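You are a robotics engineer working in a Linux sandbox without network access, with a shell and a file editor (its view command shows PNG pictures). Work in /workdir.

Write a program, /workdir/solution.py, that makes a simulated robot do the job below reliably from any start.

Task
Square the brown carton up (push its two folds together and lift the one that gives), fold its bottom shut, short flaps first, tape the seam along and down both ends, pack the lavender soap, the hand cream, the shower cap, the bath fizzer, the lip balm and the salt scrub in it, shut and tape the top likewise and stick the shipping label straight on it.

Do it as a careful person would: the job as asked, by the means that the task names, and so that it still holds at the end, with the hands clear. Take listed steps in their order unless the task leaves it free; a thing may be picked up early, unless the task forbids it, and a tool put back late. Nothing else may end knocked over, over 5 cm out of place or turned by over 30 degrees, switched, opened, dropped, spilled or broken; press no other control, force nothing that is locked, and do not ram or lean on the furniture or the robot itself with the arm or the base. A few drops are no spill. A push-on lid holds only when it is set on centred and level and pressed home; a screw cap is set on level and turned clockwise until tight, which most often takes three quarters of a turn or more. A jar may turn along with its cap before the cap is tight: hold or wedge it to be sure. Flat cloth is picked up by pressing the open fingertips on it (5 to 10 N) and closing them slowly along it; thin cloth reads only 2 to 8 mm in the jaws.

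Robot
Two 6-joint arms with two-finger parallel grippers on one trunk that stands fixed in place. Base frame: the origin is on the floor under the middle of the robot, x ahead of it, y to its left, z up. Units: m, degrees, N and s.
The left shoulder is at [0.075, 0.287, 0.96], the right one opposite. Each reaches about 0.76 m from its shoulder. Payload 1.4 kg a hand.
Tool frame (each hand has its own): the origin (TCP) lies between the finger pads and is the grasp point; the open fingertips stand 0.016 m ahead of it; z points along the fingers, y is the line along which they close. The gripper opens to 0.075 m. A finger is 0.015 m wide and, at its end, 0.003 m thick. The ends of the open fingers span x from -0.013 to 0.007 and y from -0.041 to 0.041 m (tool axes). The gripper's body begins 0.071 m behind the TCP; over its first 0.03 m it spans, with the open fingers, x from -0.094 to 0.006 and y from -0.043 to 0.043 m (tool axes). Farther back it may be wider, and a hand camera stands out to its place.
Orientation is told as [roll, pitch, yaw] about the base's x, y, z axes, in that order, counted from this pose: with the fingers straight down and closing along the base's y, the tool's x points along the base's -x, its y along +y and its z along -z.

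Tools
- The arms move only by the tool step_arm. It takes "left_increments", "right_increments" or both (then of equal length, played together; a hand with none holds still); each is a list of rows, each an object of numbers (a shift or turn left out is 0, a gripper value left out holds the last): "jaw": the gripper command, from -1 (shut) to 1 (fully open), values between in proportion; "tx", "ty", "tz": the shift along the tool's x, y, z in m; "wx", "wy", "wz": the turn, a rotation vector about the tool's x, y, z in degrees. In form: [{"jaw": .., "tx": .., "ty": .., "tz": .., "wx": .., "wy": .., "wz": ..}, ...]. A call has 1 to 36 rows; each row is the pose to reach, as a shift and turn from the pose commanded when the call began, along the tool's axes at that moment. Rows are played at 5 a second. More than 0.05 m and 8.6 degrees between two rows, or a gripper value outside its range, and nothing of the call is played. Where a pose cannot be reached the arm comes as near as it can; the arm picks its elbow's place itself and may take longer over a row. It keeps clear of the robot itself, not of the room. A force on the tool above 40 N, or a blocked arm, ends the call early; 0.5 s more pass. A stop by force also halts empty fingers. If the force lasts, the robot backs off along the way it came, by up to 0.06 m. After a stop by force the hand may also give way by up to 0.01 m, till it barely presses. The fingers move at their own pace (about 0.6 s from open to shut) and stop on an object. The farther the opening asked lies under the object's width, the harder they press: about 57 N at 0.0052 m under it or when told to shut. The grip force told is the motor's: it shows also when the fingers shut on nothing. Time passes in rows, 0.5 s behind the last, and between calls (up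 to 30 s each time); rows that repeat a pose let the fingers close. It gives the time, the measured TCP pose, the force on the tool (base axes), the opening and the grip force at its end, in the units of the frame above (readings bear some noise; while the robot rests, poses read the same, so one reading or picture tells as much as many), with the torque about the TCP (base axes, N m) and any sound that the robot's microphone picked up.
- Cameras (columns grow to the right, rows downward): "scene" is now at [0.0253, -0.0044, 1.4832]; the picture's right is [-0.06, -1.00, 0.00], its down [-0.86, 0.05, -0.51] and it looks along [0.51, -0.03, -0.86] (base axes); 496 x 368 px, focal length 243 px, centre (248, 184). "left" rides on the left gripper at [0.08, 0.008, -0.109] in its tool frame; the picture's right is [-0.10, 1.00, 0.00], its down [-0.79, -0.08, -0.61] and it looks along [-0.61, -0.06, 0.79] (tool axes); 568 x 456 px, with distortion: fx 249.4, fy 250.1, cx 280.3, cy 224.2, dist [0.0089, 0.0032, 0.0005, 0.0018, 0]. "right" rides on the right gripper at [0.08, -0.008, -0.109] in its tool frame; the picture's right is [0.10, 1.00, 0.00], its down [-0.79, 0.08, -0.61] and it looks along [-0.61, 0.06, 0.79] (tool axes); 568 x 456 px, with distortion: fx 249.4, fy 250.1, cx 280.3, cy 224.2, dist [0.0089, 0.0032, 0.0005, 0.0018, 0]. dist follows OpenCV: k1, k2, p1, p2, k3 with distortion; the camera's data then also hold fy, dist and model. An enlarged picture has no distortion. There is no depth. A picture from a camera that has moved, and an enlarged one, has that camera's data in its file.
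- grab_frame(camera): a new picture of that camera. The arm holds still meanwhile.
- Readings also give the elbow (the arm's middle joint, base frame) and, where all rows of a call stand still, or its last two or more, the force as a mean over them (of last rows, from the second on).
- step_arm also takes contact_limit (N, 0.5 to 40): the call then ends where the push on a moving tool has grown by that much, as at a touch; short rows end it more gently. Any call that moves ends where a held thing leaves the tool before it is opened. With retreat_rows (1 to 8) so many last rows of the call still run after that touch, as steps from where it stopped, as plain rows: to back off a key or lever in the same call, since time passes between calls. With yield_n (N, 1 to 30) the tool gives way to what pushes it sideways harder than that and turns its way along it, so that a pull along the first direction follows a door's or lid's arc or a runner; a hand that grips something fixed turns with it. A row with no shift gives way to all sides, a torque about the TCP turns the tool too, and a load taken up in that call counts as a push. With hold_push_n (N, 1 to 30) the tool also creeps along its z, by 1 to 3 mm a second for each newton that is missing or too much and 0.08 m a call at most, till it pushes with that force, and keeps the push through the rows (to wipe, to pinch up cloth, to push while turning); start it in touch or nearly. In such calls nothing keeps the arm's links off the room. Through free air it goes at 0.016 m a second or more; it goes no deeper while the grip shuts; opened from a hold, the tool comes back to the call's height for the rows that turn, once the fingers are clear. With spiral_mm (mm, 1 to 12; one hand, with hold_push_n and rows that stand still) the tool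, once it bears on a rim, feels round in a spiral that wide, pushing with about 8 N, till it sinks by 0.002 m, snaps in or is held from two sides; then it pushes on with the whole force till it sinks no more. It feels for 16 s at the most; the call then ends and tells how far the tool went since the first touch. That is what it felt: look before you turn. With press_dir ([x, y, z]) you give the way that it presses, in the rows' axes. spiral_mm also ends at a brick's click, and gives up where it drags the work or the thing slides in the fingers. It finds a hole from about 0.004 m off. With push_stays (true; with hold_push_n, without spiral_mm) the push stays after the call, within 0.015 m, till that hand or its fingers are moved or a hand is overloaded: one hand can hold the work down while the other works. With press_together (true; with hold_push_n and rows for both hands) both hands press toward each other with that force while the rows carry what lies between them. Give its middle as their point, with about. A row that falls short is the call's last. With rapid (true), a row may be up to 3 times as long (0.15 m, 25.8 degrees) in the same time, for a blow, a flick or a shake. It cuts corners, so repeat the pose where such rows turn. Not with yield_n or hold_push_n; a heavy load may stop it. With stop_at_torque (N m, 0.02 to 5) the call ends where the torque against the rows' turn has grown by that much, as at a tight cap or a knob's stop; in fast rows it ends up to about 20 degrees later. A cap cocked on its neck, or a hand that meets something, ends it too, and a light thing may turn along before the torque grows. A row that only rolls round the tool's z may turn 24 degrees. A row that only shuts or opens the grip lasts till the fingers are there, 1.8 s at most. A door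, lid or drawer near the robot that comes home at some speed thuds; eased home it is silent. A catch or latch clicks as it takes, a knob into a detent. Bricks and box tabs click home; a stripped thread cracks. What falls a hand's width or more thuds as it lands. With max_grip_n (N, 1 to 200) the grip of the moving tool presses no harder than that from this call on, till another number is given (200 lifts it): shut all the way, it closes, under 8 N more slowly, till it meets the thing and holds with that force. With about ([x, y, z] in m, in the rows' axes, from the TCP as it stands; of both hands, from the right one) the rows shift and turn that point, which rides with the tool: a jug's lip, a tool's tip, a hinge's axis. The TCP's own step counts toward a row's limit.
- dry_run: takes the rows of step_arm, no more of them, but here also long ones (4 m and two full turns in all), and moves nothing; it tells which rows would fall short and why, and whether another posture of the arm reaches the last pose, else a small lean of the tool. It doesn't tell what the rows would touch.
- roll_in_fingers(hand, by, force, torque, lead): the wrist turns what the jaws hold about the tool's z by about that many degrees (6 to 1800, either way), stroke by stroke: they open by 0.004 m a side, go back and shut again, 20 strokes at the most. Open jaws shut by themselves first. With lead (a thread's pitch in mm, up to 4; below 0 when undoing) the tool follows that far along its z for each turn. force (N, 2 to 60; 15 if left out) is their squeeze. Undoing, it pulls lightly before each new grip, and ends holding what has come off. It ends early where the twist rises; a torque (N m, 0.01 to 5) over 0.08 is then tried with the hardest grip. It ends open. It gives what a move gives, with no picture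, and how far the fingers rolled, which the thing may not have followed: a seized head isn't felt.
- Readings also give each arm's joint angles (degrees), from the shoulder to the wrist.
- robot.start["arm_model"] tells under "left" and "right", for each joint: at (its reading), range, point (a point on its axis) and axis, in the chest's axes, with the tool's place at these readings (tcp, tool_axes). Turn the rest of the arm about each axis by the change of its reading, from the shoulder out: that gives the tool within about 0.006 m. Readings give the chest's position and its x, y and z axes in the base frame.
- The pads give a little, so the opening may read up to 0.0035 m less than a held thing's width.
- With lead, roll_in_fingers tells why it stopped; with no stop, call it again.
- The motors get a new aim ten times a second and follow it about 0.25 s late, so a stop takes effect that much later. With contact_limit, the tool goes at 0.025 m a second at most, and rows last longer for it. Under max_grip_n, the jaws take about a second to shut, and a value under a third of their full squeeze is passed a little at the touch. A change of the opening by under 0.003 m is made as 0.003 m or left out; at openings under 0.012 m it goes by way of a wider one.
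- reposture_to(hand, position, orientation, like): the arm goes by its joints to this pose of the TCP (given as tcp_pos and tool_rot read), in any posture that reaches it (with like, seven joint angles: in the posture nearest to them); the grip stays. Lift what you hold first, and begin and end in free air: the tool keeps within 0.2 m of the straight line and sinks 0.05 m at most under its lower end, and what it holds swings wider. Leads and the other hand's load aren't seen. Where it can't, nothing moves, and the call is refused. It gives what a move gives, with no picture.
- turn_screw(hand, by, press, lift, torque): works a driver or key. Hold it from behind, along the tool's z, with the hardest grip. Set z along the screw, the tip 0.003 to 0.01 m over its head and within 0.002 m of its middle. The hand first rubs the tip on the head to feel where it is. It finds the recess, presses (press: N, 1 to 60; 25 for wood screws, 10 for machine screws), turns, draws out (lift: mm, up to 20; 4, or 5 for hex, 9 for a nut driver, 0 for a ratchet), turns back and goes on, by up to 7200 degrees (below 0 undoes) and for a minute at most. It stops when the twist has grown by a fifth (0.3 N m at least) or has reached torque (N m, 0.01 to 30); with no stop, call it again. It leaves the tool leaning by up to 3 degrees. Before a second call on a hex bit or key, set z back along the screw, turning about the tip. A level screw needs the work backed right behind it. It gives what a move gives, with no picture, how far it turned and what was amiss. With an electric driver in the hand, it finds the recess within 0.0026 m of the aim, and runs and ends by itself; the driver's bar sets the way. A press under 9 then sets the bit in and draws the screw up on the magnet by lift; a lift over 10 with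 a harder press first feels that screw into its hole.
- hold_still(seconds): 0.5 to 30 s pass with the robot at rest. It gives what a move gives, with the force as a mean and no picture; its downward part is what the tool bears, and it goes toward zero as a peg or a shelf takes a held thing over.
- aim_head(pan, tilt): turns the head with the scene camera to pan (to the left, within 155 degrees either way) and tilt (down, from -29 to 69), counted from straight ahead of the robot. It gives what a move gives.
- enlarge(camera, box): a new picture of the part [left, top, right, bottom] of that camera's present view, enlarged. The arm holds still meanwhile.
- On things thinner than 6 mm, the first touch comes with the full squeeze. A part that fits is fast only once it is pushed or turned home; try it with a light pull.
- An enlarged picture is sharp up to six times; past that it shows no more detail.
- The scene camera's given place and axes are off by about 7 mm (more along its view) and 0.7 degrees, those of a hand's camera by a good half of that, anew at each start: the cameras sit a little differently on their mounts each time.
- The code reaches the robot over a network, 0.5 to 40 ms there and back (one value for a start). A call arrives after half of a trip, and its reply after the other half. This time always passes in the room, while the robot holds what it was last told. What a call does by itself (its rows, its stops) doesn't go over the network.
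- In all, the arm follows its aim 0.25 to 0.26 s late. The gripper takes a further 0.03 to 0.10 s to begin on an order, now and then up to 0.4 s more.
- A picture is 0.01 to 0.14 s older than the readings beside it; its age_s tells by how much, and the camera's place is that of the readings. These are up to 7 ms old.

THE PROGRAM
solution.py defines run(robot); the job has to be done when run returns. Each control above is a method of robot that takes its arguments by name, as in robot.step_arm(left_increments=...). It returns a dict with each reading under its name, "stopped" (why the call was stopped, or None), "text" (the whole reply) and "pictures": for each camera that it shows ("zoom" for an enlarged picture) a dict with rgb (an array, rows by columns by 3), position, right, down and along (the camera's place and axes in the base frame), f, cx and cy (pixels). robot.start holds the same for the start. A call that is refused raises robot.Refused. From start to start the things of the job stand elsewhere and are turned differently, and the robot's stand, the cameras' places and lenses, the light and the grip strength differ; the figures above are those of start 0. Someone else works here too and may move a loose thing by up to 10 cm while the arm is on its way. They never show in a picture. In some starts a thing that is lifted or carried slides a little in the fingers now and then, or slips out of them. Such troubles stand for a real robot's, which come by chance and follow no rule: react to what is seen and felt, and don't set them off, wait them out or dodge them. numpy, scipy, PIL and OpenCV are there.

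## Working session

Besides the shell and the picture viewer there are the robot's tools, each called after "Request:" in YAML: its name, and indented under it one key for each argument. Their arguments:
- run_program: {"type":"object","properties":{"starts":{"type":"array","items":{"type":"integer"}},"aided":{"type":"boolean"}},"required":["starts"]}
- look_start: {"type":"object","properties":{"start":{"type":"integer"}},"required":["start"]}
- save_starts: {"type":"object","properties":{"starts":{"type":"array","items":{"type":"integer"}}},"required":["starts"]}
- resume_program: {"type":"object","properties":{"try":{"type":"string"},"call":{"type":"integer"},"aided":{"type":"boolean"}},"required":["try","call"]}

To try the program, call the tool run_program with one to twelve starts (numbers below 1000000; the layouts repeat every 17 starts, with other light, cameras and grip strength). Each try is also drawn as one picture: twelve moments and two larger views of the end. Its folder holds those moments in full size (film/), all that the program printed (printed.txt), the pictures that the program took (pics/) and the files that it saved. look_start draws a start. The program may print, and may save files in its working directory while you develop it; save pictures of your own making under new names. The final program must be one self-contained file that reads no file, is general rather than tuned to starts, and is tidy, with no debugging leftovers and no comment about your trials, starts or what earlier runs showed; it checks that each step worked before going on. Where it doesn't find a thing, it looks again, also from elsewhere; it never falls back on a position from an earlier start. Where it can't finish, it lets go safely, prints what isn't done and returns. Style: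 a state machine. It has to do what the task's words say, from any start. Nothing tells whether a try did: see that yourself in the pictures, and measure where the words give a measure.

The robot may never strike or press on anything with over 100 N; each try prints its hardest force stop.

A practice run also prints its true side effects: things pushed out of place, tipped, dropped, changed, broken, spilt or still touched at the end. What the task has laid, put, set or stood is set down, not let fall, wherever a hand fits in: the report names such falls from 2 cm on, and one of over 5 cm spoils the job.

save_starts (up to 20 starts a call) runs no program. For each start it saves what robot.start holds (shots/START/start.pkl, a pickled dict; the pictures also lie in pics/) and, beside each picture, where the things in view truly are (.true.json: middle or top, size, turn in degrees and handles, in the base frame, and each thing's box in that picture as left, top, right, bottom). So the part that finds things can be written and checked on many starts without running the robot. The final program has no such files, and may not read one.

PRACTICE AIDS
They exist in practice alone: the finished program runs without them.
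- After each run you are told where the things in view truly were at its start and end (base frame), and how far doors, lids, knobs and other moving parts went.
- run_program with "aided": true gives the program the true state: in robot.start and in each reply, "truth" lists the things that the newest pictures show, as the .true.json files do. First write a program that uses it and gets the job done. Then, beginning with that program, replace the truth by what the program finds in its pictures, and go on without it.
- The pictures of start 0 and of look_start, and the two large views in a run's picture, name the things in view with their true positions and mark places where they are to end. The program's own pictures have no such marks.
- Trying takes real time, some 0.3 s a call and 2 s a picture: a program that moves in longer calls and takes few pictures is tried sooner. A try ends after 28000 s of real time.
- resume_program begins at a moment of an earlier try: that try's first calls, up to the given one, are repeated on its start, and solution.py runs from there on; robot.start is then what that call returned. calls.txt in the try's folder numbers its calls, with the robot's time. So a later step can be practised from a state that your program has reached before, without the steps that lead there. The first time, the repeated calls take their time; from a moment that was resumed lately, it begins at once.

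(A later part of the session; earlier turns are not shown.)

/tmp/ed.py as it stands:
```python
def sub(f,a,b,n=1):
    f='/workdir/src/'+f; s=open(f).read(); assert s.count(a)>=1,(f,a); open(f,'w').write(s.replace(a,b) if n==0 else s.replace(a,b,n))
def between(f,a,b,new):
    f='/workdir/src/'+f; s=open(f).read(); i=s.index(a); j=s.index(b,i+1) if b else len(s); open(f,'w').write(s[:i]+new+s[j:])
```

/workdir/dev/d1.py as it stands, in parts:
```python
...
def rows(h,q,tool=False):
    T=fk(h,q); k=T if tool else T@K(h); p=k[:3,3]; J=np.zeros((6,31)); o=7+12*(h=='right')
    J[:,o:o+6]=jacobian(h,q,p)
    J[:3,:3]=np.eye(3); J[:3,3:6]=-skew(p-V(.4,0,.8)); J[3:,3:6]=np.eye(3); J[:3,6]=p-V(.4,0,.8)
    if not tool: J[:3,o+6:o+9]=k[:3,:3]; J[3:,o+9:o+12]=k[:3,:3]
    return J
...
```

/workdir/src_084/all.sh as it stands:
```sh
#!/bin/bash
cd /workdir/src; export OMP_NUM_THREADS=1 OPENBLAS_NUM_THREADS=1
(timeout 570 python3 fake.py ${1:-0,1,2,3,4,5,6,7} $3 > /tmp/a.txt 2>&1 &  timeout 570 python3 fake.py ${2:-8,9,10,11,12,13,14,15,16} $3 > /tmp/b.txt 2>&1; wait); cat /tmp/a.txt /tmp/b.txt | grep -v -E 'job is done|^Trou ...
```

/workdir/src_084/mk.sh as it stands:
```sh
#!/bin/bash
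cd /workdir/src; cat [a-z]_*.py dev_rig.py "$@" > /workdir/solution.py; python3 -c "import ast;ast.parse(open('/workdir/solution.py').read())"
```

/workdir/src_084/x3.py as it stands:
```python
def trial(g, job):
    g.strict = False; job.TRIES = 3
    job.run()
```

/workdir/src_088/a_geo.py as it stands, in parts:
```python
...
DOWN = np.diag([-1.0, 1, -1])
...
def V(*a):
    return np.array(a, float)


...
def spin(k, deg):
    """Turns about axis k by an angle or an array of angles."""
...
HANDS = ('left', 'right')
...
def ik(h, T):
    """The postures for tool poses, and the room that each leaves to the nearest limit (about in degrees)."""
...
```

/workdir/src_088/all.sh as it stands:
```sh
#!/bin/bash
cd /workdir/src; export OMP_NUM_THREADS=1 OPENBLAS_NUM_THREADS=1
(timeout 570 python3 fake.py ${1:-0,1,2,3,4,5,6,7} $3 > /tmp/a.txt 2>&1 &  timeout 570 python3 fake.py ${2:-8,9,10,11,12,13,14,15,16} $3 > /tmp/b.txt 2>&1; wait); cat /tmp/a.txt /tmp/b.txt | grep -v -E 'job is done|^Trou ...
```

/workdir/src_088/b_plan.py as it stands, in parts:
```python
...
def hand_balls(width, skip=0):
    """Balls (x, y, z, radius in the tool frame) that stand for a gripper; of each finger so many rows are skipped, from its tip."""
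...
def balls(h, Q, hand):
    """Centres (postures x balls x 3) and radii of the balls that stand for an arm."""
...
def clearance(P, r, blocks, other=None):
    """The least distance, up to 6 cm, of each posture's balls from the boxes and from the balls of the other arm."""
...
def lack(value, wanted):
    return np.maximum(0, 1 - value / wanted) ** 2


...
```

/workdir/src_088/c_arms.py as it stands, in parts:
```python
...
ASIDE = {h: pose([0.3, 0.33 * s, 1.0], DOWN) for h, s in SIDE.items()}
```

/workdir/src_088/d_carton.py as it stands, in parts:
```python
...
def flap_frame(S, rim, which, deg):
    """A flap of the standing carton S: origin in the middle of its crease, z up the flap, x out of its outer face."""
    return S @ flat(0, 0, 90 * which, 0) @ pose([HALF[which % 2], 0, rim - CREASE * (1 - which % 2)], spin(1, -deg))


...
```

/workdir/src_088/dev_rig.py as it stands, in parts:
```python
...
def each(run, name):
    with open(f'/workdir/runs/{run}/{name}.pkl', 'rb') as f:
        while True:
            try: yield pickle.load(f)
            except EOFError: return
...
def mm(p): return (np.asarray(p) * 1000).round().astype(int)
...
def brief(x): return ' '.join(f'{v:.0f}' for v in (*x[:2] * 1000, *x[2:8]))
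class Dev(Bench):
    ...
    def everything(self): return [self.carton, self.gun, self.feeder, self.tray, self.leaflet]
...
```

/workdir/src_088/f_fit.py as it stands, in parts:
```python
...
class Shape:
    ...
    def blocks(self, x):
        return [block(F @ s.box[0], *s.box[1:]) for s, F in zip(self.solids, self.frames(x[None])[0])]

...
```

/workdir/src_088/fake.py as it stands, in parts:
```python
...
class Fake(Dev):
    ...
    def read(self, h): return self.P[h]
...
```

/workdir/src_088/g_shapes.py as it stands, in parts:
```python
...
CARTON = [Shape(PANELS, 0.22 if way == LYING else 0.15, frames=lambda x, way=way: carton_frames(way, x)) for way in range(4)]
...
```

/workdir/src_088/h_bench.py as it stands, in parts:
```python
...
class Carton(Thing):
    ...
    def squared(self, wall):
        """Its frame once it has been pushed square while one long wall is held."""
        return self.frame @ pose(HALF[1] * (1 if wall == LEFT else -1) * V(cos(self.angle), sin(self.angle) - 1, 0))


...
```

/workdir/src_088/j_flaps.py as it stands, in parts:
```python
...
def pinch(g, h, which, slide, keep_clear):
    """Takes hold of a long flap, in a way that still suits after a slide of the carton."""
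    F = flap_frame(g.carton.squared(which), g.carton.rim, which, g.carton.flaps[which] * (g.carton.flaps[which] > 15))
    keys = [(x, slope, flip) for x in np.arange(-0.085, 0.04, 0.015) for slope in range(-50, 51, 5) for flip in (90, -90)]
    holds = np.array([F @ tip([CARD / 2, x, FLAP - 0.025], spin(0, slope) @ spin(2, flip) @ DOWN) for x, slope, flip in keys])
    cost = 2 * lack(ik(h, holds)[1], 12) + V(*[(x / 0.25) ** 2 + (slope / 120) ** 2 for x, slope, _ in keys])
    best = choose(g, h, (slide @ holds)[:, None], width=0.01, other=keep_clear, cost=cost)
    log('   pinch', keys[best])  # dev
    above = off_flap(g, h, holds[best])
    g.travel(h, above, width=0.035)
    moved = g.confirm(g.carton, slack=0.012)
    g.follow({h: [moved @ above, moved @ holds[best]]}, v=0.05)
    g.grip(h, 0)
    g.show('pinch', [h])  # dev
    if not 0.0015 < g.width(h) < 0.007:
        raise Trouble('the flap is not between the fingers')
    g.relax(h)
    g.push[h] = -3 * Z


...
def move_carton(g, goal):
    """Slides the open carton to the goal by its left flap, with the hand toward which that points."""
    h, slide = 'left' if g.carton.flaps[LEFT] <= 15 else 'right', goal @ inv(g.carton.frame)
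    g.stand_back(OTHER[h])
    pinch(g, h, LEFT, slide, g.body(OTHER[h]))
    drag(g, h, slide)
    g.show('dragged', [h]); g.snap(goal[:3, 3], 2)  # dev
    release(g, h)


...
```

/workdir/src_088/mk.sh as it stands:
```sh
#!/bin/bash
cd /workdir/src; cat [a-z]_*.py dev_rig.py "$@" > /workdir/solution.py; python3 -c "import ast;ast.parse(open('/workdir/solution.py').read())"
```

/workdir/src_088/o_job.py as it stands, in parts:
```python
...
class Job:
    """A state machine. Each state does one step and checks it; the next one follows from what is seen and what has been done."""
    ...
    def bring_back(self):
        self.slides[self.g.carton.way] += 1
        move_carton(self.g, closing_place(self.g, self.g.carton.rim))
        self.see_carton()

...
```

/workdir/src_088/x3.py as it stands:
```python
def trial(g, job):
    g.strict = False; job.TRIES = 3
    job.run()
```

View /workdir/pics/m.png

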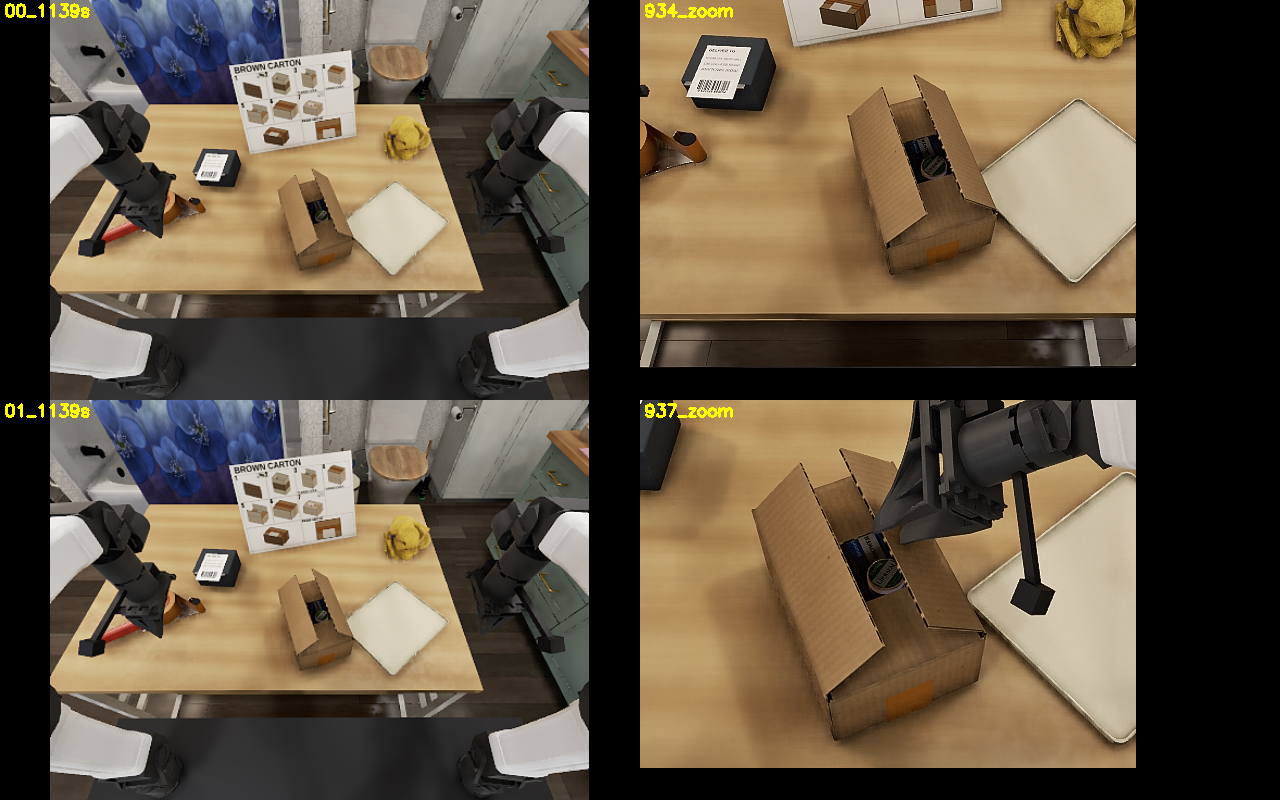

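```bash
cd /workdir/src; cat /tmp/t1.py; cat fake.py lib.py; cat g_shapes.py f_fit.py
```

```text
import sys; sys.argv=['x']
src=open('/workdir/src/fake.py').read().replace("if __name__ == '__main__':","if 0:"); exec(src)
log=print
def scene(run,n,k):
    d=next(d for d in each(run,'states') if d['n']==n)
    g=Fake(k); job=Job(g); g.carton.shape=CARTON[d['way']]; g.carton.taped=d['taped']; g.goods=[t for t in g.goods if t.name in d['x']]
    for t in g.everything()+g.goods: t.x=d['x'][t.name].copy()
    g.things=g.everything()+g.goods; job.__dict__.update(d['job']); job.slides=Counter(); job.failures=Counter(); return g,job
for run,n,k,stop in (('084_start25',613,8,'near_flap'),('084_start31',873,14,'peel')):
    g,job=scene(run,n,k); g.stop_at=(stop,)
    for t in g.goods: t.x[4:]=0
    try: job.run()
    except SystemExit: pass
    print(g.notes)
exec(open('/workdir/src/lib.py').read())
LAY = pickle.load(open('/workdir/dev/lay2.pkl', 'rb'))
import re
LINES = {}
for f_ in sorted(glob.glob('/workdir/src/[a-z]_*.py'))[::-1]:
    ls = open(f_).read().split('\n')
    for n_ in re.findall(r'def (\w+)', '\n'.join(ls)): LINES[n_] = lambda n, ls=ls: ls[n - 1].strip()[2:42] if n <= len(ls) else ''
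class FakeRobot:
    class Refused(Exception): pass
    start = {'t': 0}
class Fake(Dev):
    snaps = False
    def __init__(self, k, verbose=False):
        self.w = dict.fromkeys(HANDS, .075); self.P = dict(PARK); self.notes = []; self.state = ''; self.k = k; self.t = 0
        Eyes.__init__ = lambda s, g: None; Dev.__init__(self, FakeRobot); self.sent = dict(PARK); self.aim = dict(PARK)
        L = LAY[k]; self.carton.x[:3] = L['carton'][:3]
        for t, n in ((self.gun, 'gun'), (self.feeder, 'feeder'), (self.tray, 'tray'), (self.leaflet, 'leaflet')): t.x = V(*L[n][:3])
        self.gun.x = spot_of(flat(*self.gun.x) @ pose(ROLL))
        G = pickle.load(open('/workdir/dev/goods.pkl', 'rb'))[k]
        for t in self.goods: t.x = V(*G[t.name], 0, 0, 0)
        self.things = self.everything() + self.goods; self.edge = V(np.clip(L['leaflet'][0] - .58, .19, .27), self.gun.x[1] + .075, TRAY.points(self.tray.x[None])[0][0, :, 1].min())
        for t in self.things: t.lost = False
        self.eyes.mount = {h: pose([.08, .008 * s, -.109], axes([-.61, -.06 * s, .79], x=V(-.1 * s, 1, 0))) for h, s in SIDE.items()}; self.eyes.hand = lambda h: log('   cam', mm(at(inv(self.carton.frame), (self.P[h] @ self.eyes.mount[h])[:3, 3])))
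    def read(self, h): return self.P[h]
    def tcp(self, h): return self.P[h]
    def joints(self, h): return ik(h, self.P[h])[0]
    def command(self, h, T): return T
    def learn(self, *a): pass
    def width(self, h): return self.w[h]
    def force(self, h): return self.push[h]
    def look(self, thing, hand=None, hidden=False): thing.before = []
    def enter(self, job, state):
        self.flush(); self.state = state + ('^' if self.carton.way == UPRIGHT else ''); self.worst = {}; log('==', self.state, brief(self.carton.x))
        if state in self.stop_at: raise SystemExit
    def flush(self):
        if self.state:
            bad = [f'{k} {v[0]:.0f}@{v[1]}' for k, v in self.worst.items() if v[0] < {'room': 3, 'clear': 4, 'apart': 15}[k.split()[1]]]
            if bad: self.notes.append(f'{self.state}: ' + ', '.join(bad))
    def show(self, *a, **k): pass
    def touch(self, h, way, force=3, step=0): self.P[h] = self.aim[h] = self.sent[h] = shifted(self.aim[h], Z * max(way[2] * .75, TABLE - tip_of(self.aim[h])[2])); return False
    def send(self, rows, width, options):
        f = sys._getframe(1)
        while f.f_code.co_name in ('send', 'move', '<genexpr>', 'follow', 'swing', 'grip', 'settle', 'roll', 'hover', 'press', 'land', 'step_down'): f = f.f_back
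        where = f'{f.f_code.co_name}:{f.f_back.f_code.co_name}' if f.f_code.co_name == 'travel' else f.f_code.co_name
        for h in width:
            self.w[h] = width[h] or {'pinch': .0035, 'stand_up': .0035, 'grip_gun': .018, 'pick': self.goods and self.goods[0].size[1]}.get(where, 0)
        self.t += .5 + .2 * len(next(iter(rows.values())))
        for h, R in rows.items(): self.P[h] = self.sent[h] = self.aim[h] = R[-1][0]
        for h, R in rows.items():
            Q, room = ik(h, np.array([T for T, _ in R])); b = balls(h, Q, np.r_[hand_balls(self.w[h]), self.load[h].balls])
            but = [self.carton] + {'take_gun': [self.gun], 'grip_gun': [self.gun], 'put_back': [self.gun], 'pick': self.goods[:1] + [self.tray], 'peel_label': [self.feeder]}.get(where, [])
            vals = [('room', room.min(), ''), ('apart', 1000 * clearance(*b, [], self.body(OTHER[h])).min() if len(rows) == 1 else 1000 * clearance(b[0][-1:], b[1], [], self.body(OTHER[h])).min(), '')]
            vals += [('clear', 1000 * clearance(*b, t.blocks()).min(), '/' + t.name) for t in self.things if t not in but] + [('clear', 1000 * clearance(*b, FIXED[:3]).min(), '/robot')]
            for n, v, tag in vals: self.worst[h[0] + ' ' + n] = min(self.worst.get(h[0] + ' ' + n, (99, '')), (v, where + tag + ' «' + LINES.get(f.f_code.co_name, lambda n: '')(f.f_lineno) + '»'))
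        self.heard += 'rip' + 'snap' * ('whole' in f.f_locals)
        if self.load['left'].mass > .4 and 'left' in rows: self.high = max(getattr(self, 'high', 0), max(at(T, self.load['left'].middle)[2] for T, _ in rows['left']))
def tape_holds(g):
    S = g.carton.frame; g.look_from('left', at(S, (.1135, 0, g.carton.rim - .014)), S[:3, :3] @ V(-1, 0, -0.7), 0.2); return True
def gun_seat(g): return np.eye(4)
def find_label(g, F, reach): return F if reach[2] > 10 else None
def dry(k, verbose=False, stop=()):
    global log
    log = print if verbose else lambda *a: LOG.append(' '.join(map(str, a))); LOG.clear()
    g = Fake(k); g.stop_at = stop; job = Job(g); job.done |= {'calibrate', 'survey'}; job.gun_home = g.gun.x; t0 = time.time()
    try: job.run()
    except SystemExit: pass
    g.flush(); places = [l for l in LOG if l.startswith(('== square', '== overbend', '== far_flap', '== pack', 'TROUBLE'))]
    print(f'--- {k} robot {g.t:.0f}s cpu {time.time() - t0:.0f}s high {getattr(g, "high", 0):.2f}', *dict.fromkeys(' '.join(l.split()[1:5]) if l[0] == '=' else l for l in places), sep=' | ')
    for n in dict.fromkeys(g.notes): print('   ', n)
    return g
LOG = []
if os.environ.get('DOUBT'):
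    cs_ = crease_short
    def crease_short(g, which, goal, doubt): cs_(g, which, goal, 5)
if __name__ == '__main__':
    for k in sys.argv[1].split(','): dry(int(k), 'v' in sys.argv[2:], sys.argv[2:])
import glob, json
for f in sorted(glob.glob('/workdir/src/[a-z]_*.py')) + ['/workdir/src/dev_rig.py']: exec(open(f).read())
exec(open('/workdir/dev/tools.py').read().split('\n', 1)[1])
log = print
def as_view(d):
    v = View.__new__(View); v.__dict__.update(d); v.nearest = None; v.tints = {}; return v
def cal(run):
    views, shots, mount = pickle.load(open(f'/workdir/runs/{run}/cal.pkl', 'rb')); return [as_view(v) for v in views], shots, mount
def sheet(ims, cols, scale=1, f='/workdir/pics/m.png'):
    H, W = max(i.shape[0] for i in ims), max(i.shape[1] for i in ims); out = np.zeros((H * -(-len(ims) // cols), W * cols, 3), np.uint8)
    for k, i in enumerate(ims): out[k // cols * H:, k % cols * W:][:i.shape[0], :i.shape[1]] = i
    save(f, cv2.resize(out, None, fx=scale, fy=scale, interpolation=cv2.INTER_AREA))
class FakeG:
    def correct(self, h, shift, zero): SHIFT[h] += shift; ZERO[h] += zero
def recal(run):
    for h in HANDS: SHIFT[h] *= 0; ZERO[h] *= 0
    views, shots, mount = cal(run); e = Eyes.__new__(Eyes); e.g = FakeG(); e.mount = mount; e.whole = as_view(views[0].__dict__); e.solve(views, shots)
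    for v, T in zip(views, [e.whole.T] * 4 + [fk(h, q + ZERO[h]) @ e.mount[h] for h, q in shots]): v.T, v.eye = T, T[:3, 3]
    e.views = views; return e
def six(D): return f'{(D[:3,3]*1000).round(1)} {np.degrees(rotvec(D[:3,:3])).round(2)}'
def gauge(views,T):
    tr=truths(T); items=[]; names=[n for n in ('gun','carton','tray','feeder') if n in tr]
    for v in views:
        for n in names:
            shape,y=tr[n]; k=shape.visible(v,y,[tr[m] for m in names if m!=n]); k[::2]=False
            if k.sum()>20: items.append((v,*[a[0] for a in shape.points(y[None],k)]))
    rng=np.random.default_rng(0); g=np.zeros(6); w=V(*[.006]*3,*[.012]*3); C=pose([.45,.1,.75])
    for blur in np.geomspace(.01,.001,14):
        rows=g+w*rng.normal(size=(250,6)); G=np.array([C@nudge(r)@inv(C) for r in rows]); RT=G[:,:3,:3].transpose(0,2,1)
        tot=sum(v.match(p@RT+G[:,None,:3,3],d@RT,blur).sum(1) for v,p,d in items); b=rows[np.argsort(-tot)[:20]]; g,w=b.mean(0),.7*b.std(0)+.4*w
    return C@nudge(g)@inv(C),six(nudge(g)),(tot.max()/sum(len(p) for _,p,_ in items)).round(2)

def survey(run):
    views, truth, head, mount, zero = pickle.load(open(f'/workdir/runs/{run}/survey.pkl', 'rb')); return [as_view(v) for v in views], truth
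def overlay(view, *pairs, scale=2, crop=False):
    im = cv2.resize(view.rgb, None, fx=scale, fy=scale, interpolation=cv2.INTER_CUBIC); allp = []
    for shape, x in pairs:
        seen = shape.visible(view, V(*x)); P, D = shape.points(V(*x)[None], seen)
        if not seen.any(): continue
        for p, m in zip((view.pixel(P[0]) + .5) * scale - .5, view.match(P, D, 0)[0]):
            cv2.circle(im, tuple((p * 8).round().astype(int)), 9, (0, 255, 0) if m > .3 else (255, 0, 255), -1, cv2.LINE_AA, 3); allp.append(p)
    if crop and allp:
        lo, hi = np.maximum(np.min(allp, 0) - 25, 0).astype(int), (np.max(allp, 0) + 25).astype(int); im = im[lo[1]:hi[1], lo[0]:hi[0]]
    return np.ascontiguousarray(im)
def survey2(run):
    vs, T, hs, G, c = pickle.load(open(f'/workdir/runs/{run}/survey2.pkl', 'rb')); return [as_view(v) for v in vs], T, [as_view(v) for v in hs], G
def best_views(views, shape, x, n):
    return sorted(views, key=lambda v: -shape.visible(v, x).sum() / np.linalg.norm(v.eye - V(*x[:2], TABLE)))[:n]
HEAD11 = nudge(np.r_[V(10.7, -9, 15.7) / 1000, np.radians([-.73, .52, -.14])])
def old_views(run):
    tr = [(n, T) for n, k, T in each(run, 'truth') if k == 'enlarge']; fs = sorted(glob.glob(f'/workdir/runs/{run}/pics/*zoom.png'))[-len(tr):]
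    st = {d['n']: d for d in each(run, 'states')} if os.path.exists(f'/workdir/runs/{run}/states.pkl') else {}
    for (n, T), f in zip(tr, fs):
        pic = load(f); arms = np.zeros((0, 3)), np.zeros(0)
        if n - 1 in st: arms = [np.concatenate(p) for p in zip(*[swept(h, [shifted(st[n - 1]['aim'][h], V(.01, -.002, .004))], hand_balls(.03)) for h in HANDS])]
        yield n, View(pic, given_pose(pic) @ HEAD11, arms), T
def fits(run):
    for n, name, way, x0, x, true, vs in each(run, 'fits'):
        yield n, name, way, x0, x, true, [as_view(dict(T=T, eye=T[:3, 3], f=f, c=c, arms=arms, rgb=cv2.imdecode(png, 1))) for T, f, c, arms, png in vs]
LYING, STANDING, SIDEWAYS, UPRIGHT = range(4)


def carton_frames(way, x):
    """Frames of the walls and flaps. The measures: x, y, heading, the angle between the walls, the four flaps at the upper
    (or near) end, and the four at the other. A lying carton's frame is in the middle of its lowest wall."""
    angle, zero = x[:, 3], np.zeros(len(x))
    side = HALF[1] * cos(angle), HALF[1] * sin(angle)
    if way == LYING:
        B = flat(zero, -side[0], 0, CARD + side[1]) @ pose(R=np.column_stack([Y, -Z, -X]))
    else:
        B = {STANDING: pose(Z * (WALL / 2 + FLAP)), SIDEWAYS: pose(Z * (HALF[0] + CARD), spin(1, 90)), UPRIGHT: pose(Z * (RIM - WALL / 2))}[way]
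    walls = [flat(HALF[0], 0, angle - 90, 0), flat(*side, 90, 0), flat(-HALF[0], 0, angle + 90, 0), flat(-side[0], -side[1], 270, 0)]
    walls = (flat(*x.T[:3]) @ B)[:, None] @ np.stack(walls, 1)
    hinges = np.tile(np.eye(4), (len(x), 8, 1, 1))
    hinges[:, :, :3, :3] = np.repeat([np.eye(3), spin(0, 180)], 4, 0) @ spin(1, -x[:, 4:])
    hinges[:, :, 0, 3], hinges[:, :, 2, 3] = CARD / 2, np.outer([1, -1], [SHORT_WALL / 2, WALL / 2] * 2).ravel()
    return np.concatenate([walls, np.tile(walls, (1, 2, 1, 1)) @ hinges], 1)


SHORT_WALL = 0.094
SHUT_BELOW = V(90, 0, 0, 0, 0, 90, 90, 90, 90)
PANELS = [Solid((0, -w, -h / 2), (CARD, w, h / 2), step=0.011) for w, h in [(HALF[1], SHORT_WALL), (HALF[0], WALL)] * 2]
PANELS += [Solid((-CARD / 2, -w, 0), (CARD / 2, w, FLAP), step=0.011).above(0.001) for w in [HALF[1] - 0.004, HALF[0] - 0.0005] * 4]
CARTON = [Shape(PANELS, 0.22 if way == LYING else 0.15, frames=lambda x, way=way: carton_frames(way, x)) for way in range(4)]
FOOT = Solid((-0.115, -0.08, 0), (0.115, 0.08, 0.075), step=0.025).points     # the part of a standing carton that may meet other things

# The gun's frame lies in the middle of its roller, with x from the handle to the nose and y toward the roll; its measures
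# tell where the roll is. It is kept on its side plate, and may come to lie with that up.
ROLLER, ROLL, GUN_HALF = 0.012, V(-0.1035, 0.0595, 0), 0.029
HANDLE = Solid((-0.292, 0.0225, -0.014), (-0.163, 0.0415, 0.015), step=0.005)
GUN_PARTS = [Solid((-0.157, 0.006, -0.024), (-0.05, 0.113, 0.0245), True, 0.006), Solid((-0.1415, 0.0215, -0.026), (-0.0655, 0.0975, 0.026), True, 0.006),
             HANDLE, Solid((-0.0115, -0.0115, -0.025), (0.0115, 0.0115, 0.025), True, 0.006)]
SIDE_PLATE = Plate([(0.002, 0.005), (-0.075, 0.074), (-0.178, 0.072), (-0.178, 0.017), (-0.003, -0.002)], -GUN_HALF, -0.026)
GUN = Shape(GUN_PARTS, 0.2, (355, 0.28), base=pose(GUN_HALF * Z - ROLL))
TAPE_ROLL = Shape(GUN_PARTS[:2], 0.06, (355, 0.28), base=pose(GUN_HALF * Z - ROLL))
GUN_OVER = Shape(GUN_PARTS + [SIDE_PLATE], 0.2, base=pose(GUN_HALF * Z, spin(0, 180)) @ pose(-ROLL))
FEEDER = Shape([Solid((-0.023, -0.059, 0), (0.082, 0.059, 0.074)), Solid((-0.0575, -0.0385, 0.075), (0.057, 0.0385, 0.0765), step=0.006)], 0.08)
BARE_FEEDER = Shape(FEEDER.solids[:1], 0.08)
TRAY = Shape([Solid((-0.11, -0.135, 0), (0.11, 0.135, 0.01))], 0.15)
TRAY_FLOOR = 0.004
LEAFLET = Shape([Solid((0, -0.21, 0), (0.002, 0.21, 0.297), step=0.012, frame=pose(R=spin(1, 30)))], 0.2)




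def propped(height, x):
    """Frames of a solid with its middle at a height. The measures: x, y, heading, how much higher it lies, and its two tilts."""
    return (flat(*x.T[:3], TABLE + height + np.maximum(x[:, 3], -TRAY_FLOOR)) @ pose(np.zeros((len(x), 3)), spin(0, x[:, 4]) @ spin(1, x[:, 5])))[:, None]


class Solid:
    """A box or an upright cylinder between two corners: points on its edges, the edges' directions, and its faces."""

    def __init__(self, lo, hi, round=False, step=0.009, frame=np.eye(4)):
        middle, half, self.box = (V(*lo) + V(*hi)) / 2, (V(*hi) - V(*lo)) / 2, (frame, lo, hi)
        if round:
            a = np.linspace(0, 360, int(6.3 * half[0] / step) + 6, endpoint=False)
            out = np.c_[cos(a), sin(a), 0 * a]
            P, D = np.r_[out + Z, out - Z], np.tile(np.cross(Z, out), (2, 1))
            N = np.r_[out, [Z, -Z]]
        else:
            counts = np.rint(2 * half / step).astype(int)
            rows = [(np.roll([(2 * i + 1) / n - 1, a, b], k), np.eye(3)[k]) for k, n in enumerate(counts) for i in range(n) for a in (-1, 1) for b in (-1, 1)]
            (P, D), N = np.array(rows).transpose(1, 0, 2), np.r_[np.eye(3), -np.eye(3)]
        self.points, self.along, self.normals = at(frame, middle + P * half), D @ frame[:3, :3].T, N @ frame[:3, :3].T
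        self.offsets = self.normals @ at(frame, middle) + np.linalg.norm(N * half, axis=1) - 0.0006

    def above(self, z):
        """Leaves out the edges up to a height."""
        self.points, self.along = (a[self.points[:, 2] > z] for a in (self.points, self.along))
        return self

    def hides(self, eye, P):
        """Which points lie in or behind it."""
        gap_to_face, rate = self.offsets - self.normals @ eye, (P - eye) @ self.normals.T + 1e-12
        enter = np.where(rate < 0, gap_to_face / rate, 0).max(1)
        return enter < np.minimum(np.where(rate > 0, gap_to_face / rate, 1).min(1), 1)


class Plate(Solid):
    """A level sheet with a convex outline, given anticlockwise."""

    def __init__(self, outline, low, high):
        A = np.c_[outline, np.full(len(outline), low)]
        B = np.roll(A, -1, 0)
        runs = [np.linspace(a, b, 2 + int(np.linalg.norm(b - a) / 0.005))[1:-1] for a, b in zip(A, B)]
        along, self.box = np.array([unit(d) for d in B - A]), (np.eye(4), A.min(0), (*A.max(0)[:2], high))
        self.points, self.along = np.concatenate(runs), np.repeat(along, [len(run) for run in runs], 0)
        self.normals = np.r_[np.cross(along, Z), [Z, -Z]]
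        self.offsets = np.r_[(self.normals[:-2] * A).sum(1), high, -low] - 0.0006


SHELF = Solid((-0.08, -0.425, 0.85), (0.157, 0.425, 0.895))     # the plate that the arms stand on


class Shape:
    """A thing made of solids. Its measures begin with x, y and heading; frames(x) places the solids for rows x of them,
    unless they stand together in the frame that lies at base from there.

    Its size is about its radius; the paint, if it has a telling one, is a hue and the least saturation."""

    def __init__(self, solids, size, paint=None, frames=None, base=np.eye(4)):
        self.solids, self.size, self.paint = solids, size, paint
        self.frames = frames or (lambda x: np.repeat((flat(*x.T[:3], TABLE + x[:, 3:].sum(1)) @ base)[:, None], len(solids), 1))
        self.count = sum(len(s.points) for s in solids)

    def points(self, x, keep=None):
        parts = np.split(np.ones(self.count, bool) if keep is None else keep, np.cumsum([len(s.points) for s in self.solids])[:-1])
        frames = self.frames(x).transpose(1, 0, 3, 2)
        return (np.concatenate([s.points[k] @ F[:, :3, :3] + F[:, 3:, :3] for s, k, F in zip(self.solids, parts, frames)], 1),
                np.concatenate([s.along[k] @ F[:, :3, :3] for s, k, F in zip(self.solids, parts, frames)], 1))

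    def middle(self, x):
        return self.points(x[None])[0][0].mean(0)

    def blocks(self, x):
        return [block(F @ s.box[0], *s.box[1:]) for s, F in zip(self.solids, self.frames(x[None])[0])]

    def hides(self, x, eye, P):
        return np.any([s.hides(at(inv(F), eye), at(inv(F), P)) for s, F in zip(self.solids, self.frames(x[None])[0])], 0)

    def visible(self, view, x, others=()):
        """The points that show past the arms and the other things; with None for these, all that face the camera."""
        P = self.points(x[None])[0][0]
        keep = ~np.any([shape.hides(y, view.eye, P) for shape, y in [(self, x), *(others or ())]], 0)
        if others is not None:
            keep[keep] = view.shows(P[keep]) & ~SHELF.hides(view.eye, P[keep])
        return keep

    def agreement(self, view, rows, keep, blur):
        P, along = self.points(rows, keep)
        edges = view.match(P, along, blur).mean(1)
        if self.paint is None:
            return edges
        return 0.75 * edges + 0.5 * np.minimum(view.tinted(P + 0.15 * (P.mean(1, keepdims=True) - P), self.paint, blur).mean(1), 0.5)

    def scores(self, views, rows, x, blur, others=(), most=400):
        """For rows of measures near x: the sum of the agreement of the points that show; and how many these are."""
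        total, count = np.zeros(len(rows)), 0
        for view in views:
            keep = self.visible(view, x, others)
            shown = keep.sum()
            if shown:
                keep[np.random.default_rng(0).permutation(np.flatnonzero(keep))[most:]] = False
                total += shown * np.concatenate([self.agreement(view, rows[k:k + 500], keep, blur) for k in range(0, len(rows), 500)])
            count += shown
        return total, count

    def rate(self, views, x, others=()):
        """How much speaks for the measures x, their mean agreement with the pictures, and the number of points that show."""
        total, count = self.scores(views, x[None], x, 0.0012, others, self.count)
        return total[0] - 0.15 * count, total[0] / max(count, 1), count

    def refine(self, views, x, spread, others=(), blur=0.006):
        """Draws measures round x again and again, each time closer about the best ones."""
        rng, centre, width = np.random.default_rng(0), x, spread
        for blur in np.geomspace(blur, 0.001, 9):
            rows = x + width * rng.normal(size=(60 + 25 * np.count_nonzero(spread), len(x)))
            total, count = self.scores(views, rows, x, blur, others, 300)
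            total -= 0.15 * (((rows - centre) / (spread + 1e-9)) ** 2).sum(1)
            best = rows[np.argsort(-total)[:len(rows) // 12]]
            x, width = best.mean(0), 0.7 * best.std(0) + 0.35 * width
        return x

    def search(self, views, x, reach, spread=(), others=(), tries=4):
        """The best fit within the reach (x, y, heading) of x; the spread is that of its further measures."""
        step = 0.012 * min(1, self.size / 0.06) * V(1, 1, 70 / self.size)
        xs, ys, turns = (np.arange(-int(r / s), int(r / s) + 1) * s for r, s in zip(reach, step))
        moves, middle = np.stack(np.meshgrid(xs, ys, 0), -1).reshape(-1, 3), self.middle(x)
        if self.paint and len(moves) > 200:
            moves = moves[np.argsort(-sum(view.tinted(middle + moves, self.paint, self.size / 2) for view in views))[:200]]
        groups, wide = [], max(reach[:2]) > 0.05
        for group in np.array_split(turns, 1 + int(reach[2] / 15)):
            rows = x + np.pad((moves[:, None] + group[:, None] * Z).reshape(-1, 3), ((0, 0), (0, len(x) - 3)))
            total, count = self.scores(views, rows, np.r_[x[:2], x[2] + group.mean(), x[3:]], step[0] / 2, None if wide else others, 130)
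            groups.append((rows, total / max(count, 1)))
        (rows, total), found = map(np.concatenate, zip(*groups)), []
        for _ in range(min(tries, len(rows))):
            best = rows[total.argmax()]
            total[np.all(np.abs(rows - best)[:, :3] < 1.6 * step, 1)] = -np.inf
            found.append(self.refine(views, best, np.r_[0.6 * step * (V(*reach) > 0), spread, np.zeros(len(x))][:len(x)], others, step[0] / 2))
        return max(found, key=lambda y: self.rate(views, y, others)[0])
```

```bash
cd /workdir/src; cat > /tmp/t2.py <<'E'
import sys; sys.argv=['x']
src=open('/workdir/src/fake.py').read().replace("if __name__ == '__main__':","if 0:"); exec(src)
log=print
def scene(run,n,k):
    d=next(d for d in each(run,'states') if d['n']==n)
    g=Fake(k); job=Job(g); g.carton.shape=CARTON[d['way']]; g.carton.taped=d['taped']; g.goods=[t for t in g.goods if t.name in d['x']]
    for t in g.everything()+g.goods: t.x=d['x'][t.name].copy()
    g.things=g.everything()+g.goods; job.__dict__.update(d['job']); job.slides=Counter(); job.failures=Counter()
    for h in HANDS: g.P[h]=g.aim[h]=g.sent[h]=ASIDE[h]
    return g,job
g,job=scene('084_start31',873,14); print(brief(g.carton.x))
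send=g.send
def s2(rows,width,options):
    send(rows,width,options)
    for h,R in rows.items():
        Q,_=ik(h,np.array([T for T,_ in R])); b=balls(h,Q,hand_balls(g.w[h]))
        B=g.carton.blocks()
        print(h,len(R),'left flap',mm(clearance(*b,[B[5]]))[-8:],'right',mm(clearance(*b,[B[7]]))[-8:],'rest',mm(clearance(*b,B[:5]+B[6:7]).min()))
g.send=s2
job.bring_back()
E
python3 /tmp/t2.py
```

```text
440 15 18 90 87 50 83 40Traceback (most recent call last):
  File "/tmp/t2.py", line 20, in <module>
    job.bring_back()
    ~~~~~~~~~~~~~~^^
  File "<string>", line 134, in bring_back
  File "<string>", line 47, in move_carton
  File "<string>", line 328, in stand_back
  File "<string>", line 188, in travel
  File "<string>", line 202, in swing
  File "<string>", line 93, in move
  File "/tmp/t2.py", line 14, in s2
    send(rows,width,options)
    ~~~~^^^^^^^^^^^^^^^^^^^^
  File "<string>", line 54, in send
AttributeError: 'Fake' object has no attribute 'worst'
```

```bash
cd /workdir/src; sed -i 's/^job.bring_back()/g.worst={}; job.bring_back()/' /tmp/t2.py; python3 /tmp/t2.py
```

```text
440 15 18 90 87 50 83 40
left 1 left flap [60] right [60] rest 60
   choose pinch right 309 room 33 clear 60 apart 60
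   pinch (np.float64(0.01999999999999999), -15, -90)
   choose off_flap right 6 room 38 clear 60 apart 60
right 10 left flap [60 60 60 60 60 60 43 22] right [60 60 60 60 55 27  2 -2] rest 38
right 1 left flap [22] right [-2] rest 38
right 4 left flap [16 15 15 15] right [ -1  -8  -8 -11] rest 16
right 4 left flap [-2 -2 -2 -2] right [3 3 3 3] rest 27Traceback (most recent call last):
  File "/tmp/t2.py", line 20, in <module>
    g.worst={}; job.bring_back()
                ~~~~~~~~~~~~~~^^
  File "<string>", line 134, in bring_back
  File "<string>", line 48, in move_carton
  File "<string>", line 24, in pinch
Trouble: the flap is not between the fingers
```

```bash
cd /workdir/src; cat > /tmp/e.py <<'E'
exec(open('/tmp/ed.py').read())
sub('j_flaps.py', """    cost = 2 * lack(ik(h, holds)[1], 12) + V(*[(x / 0.25) ** 2 + (slope / 120) ** 2 for x, slope, _ in keys])
""", """    (Q, room), opposite = ik(h, holds), g.carton.blocks()[4 + (which + 2) % 4]
    cost = 2 * lack(room, 12) + lack(clearance(*balls(h, Q, hand_balls(0.035)), [opposite]), 0.008)
    cost += [(x / 0.25) ** 2 + (slope / 120) ** 2 for x, slope, _ in keys]
""")
E
python3 /tmp/e.py; sed -i 's/^g.worst={}; job.bring_back()/g.worst={}; g.grip=lambda h,w,**k: g.w.update({h:w or .0035}); job.bring_back()/' /tmp/t2.py; python3 /tmp/t2.py
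```

```text
440 15 18 90 87 50 83 40
left 1 left flap [60] right [60] rest 60
   choose pinch right 357 room 13 clear 60 apart 60
   pinch (np.float64(0.03499999999999999), 0, -90)
   choose off_flap right 6 room 19 clear 60 apart 60
right 10 left flap [60 60 60 60 60 60 46 23] right [60 60 60 60 60 34  5 -2] rest 37
right 1 left flap [23] right [-2] rest 37
right 4 left flap [17 15 15 15] right [ 1 -8 -7 -7] rest 12
right 1 left flap [6] right [-9] rest 31
right 1 left flap [0] right [-5] rest 28
right 2 left flap [-3 -5] right [-5 -4] rest 25
right 2 left flap [-2 -1] right [-1  2] rest 23
right 1 left flap [-1] right [2] rest 23
   choose off_flap right 4 room 19 clear 60 apart 60
right 3 left flap [15 16 22] right [-5 -3 -2] rest 20
left 1 left flap [60] right [60] rest 60
right 11 left flap [60 60 60 60 60 60 60 60] right [60 60 60 60 60 60 60 60] rest 43
```

```bash
cd /workdir/src; cat > /tmp/e.py <<'E'
exec(open('/tmp/ed.py').read())
sub('j_flaps.py', """    F = flap_frame(g.carton.squared(which), g.carton.rim, which, g.carton.flaps[which] * (g.carton.flaps[which] > 15))
""", """    lean = g.carton.flaps[which] * (g.carton.flaps[which] > 15)
    F = flap_frame(g.carton.squared(which), g.carton.rim, which, lean)
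""")
sub('j_flaps.py', "spin(0, slope) @ spin(2, flip) @ DOWN) for x, slope, flip in keys])", "spin(1, lean / 4) @ spin(0, slope) @ spin(2, flip) @ DOWN) for x, slope, flip in keys])")
E
python3 /tmp/e.py; python3 /tmp/t2.py
```

```text
440 15 18 90 87 50 83 40
left 1 left flap [60] right [60] rest 60
   choose pinch right 353 room 27 clear 60 apart 60
   pinch (np.float64(0.03499999999999999), -10, -90)
   choose off_flap right 6 room 28 clear 60 apart 60
right 10 left flap [60 60 60 60 60 60 37 20] right [60 60 60 60 39 25  0 13] rest 46
right 1 left flap [20] right [13] rest 46
right 4 left flap [13 10 10 10] right [11  7  5  1] rest 14
right 1 left flap [3] right [3] rest 31
right 1 left flap [-3] right [7] rest 28
right 2 left flap [-4 -2] right [ 9 11] rest 25
right 2 left flap [-2 -4] right [14 16] rest 24
right 1 left flap [-4] right [16] rest 24
   choose off_flap right 6 room 22 clear 60 apart 60
right 3 left flap [10 11 20] right [ 6 10 13] rest 25
left 1 left flap [60] right [60] rest 60
right 11 left flap [60 60 60 60 60 60 60 60] right [60 60 60 60 60 60 60 60] rest 60
```

```bash
cd /workdir/src; ./all.sh 15 3 2>&1 | tail; ./mk.sh x3.py
```

```text
--- 15 high 1.08 | square 347 203 10 | overbend 371 70 10 | far_flap 422 57 37 | pack^ 313 42 17 | far_flap^ 422 57 37
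    tip_over: l clear 4@travel:carry/label feeder 
    pack^: r clear 3@pick/bath fizzer 
--- 3 high 1.08 | square 364 217 15 | overbend 396 102 15 | far_flap 375 77 33 | pack^ 313 43 18 | far_flap^ 406 84 37
```

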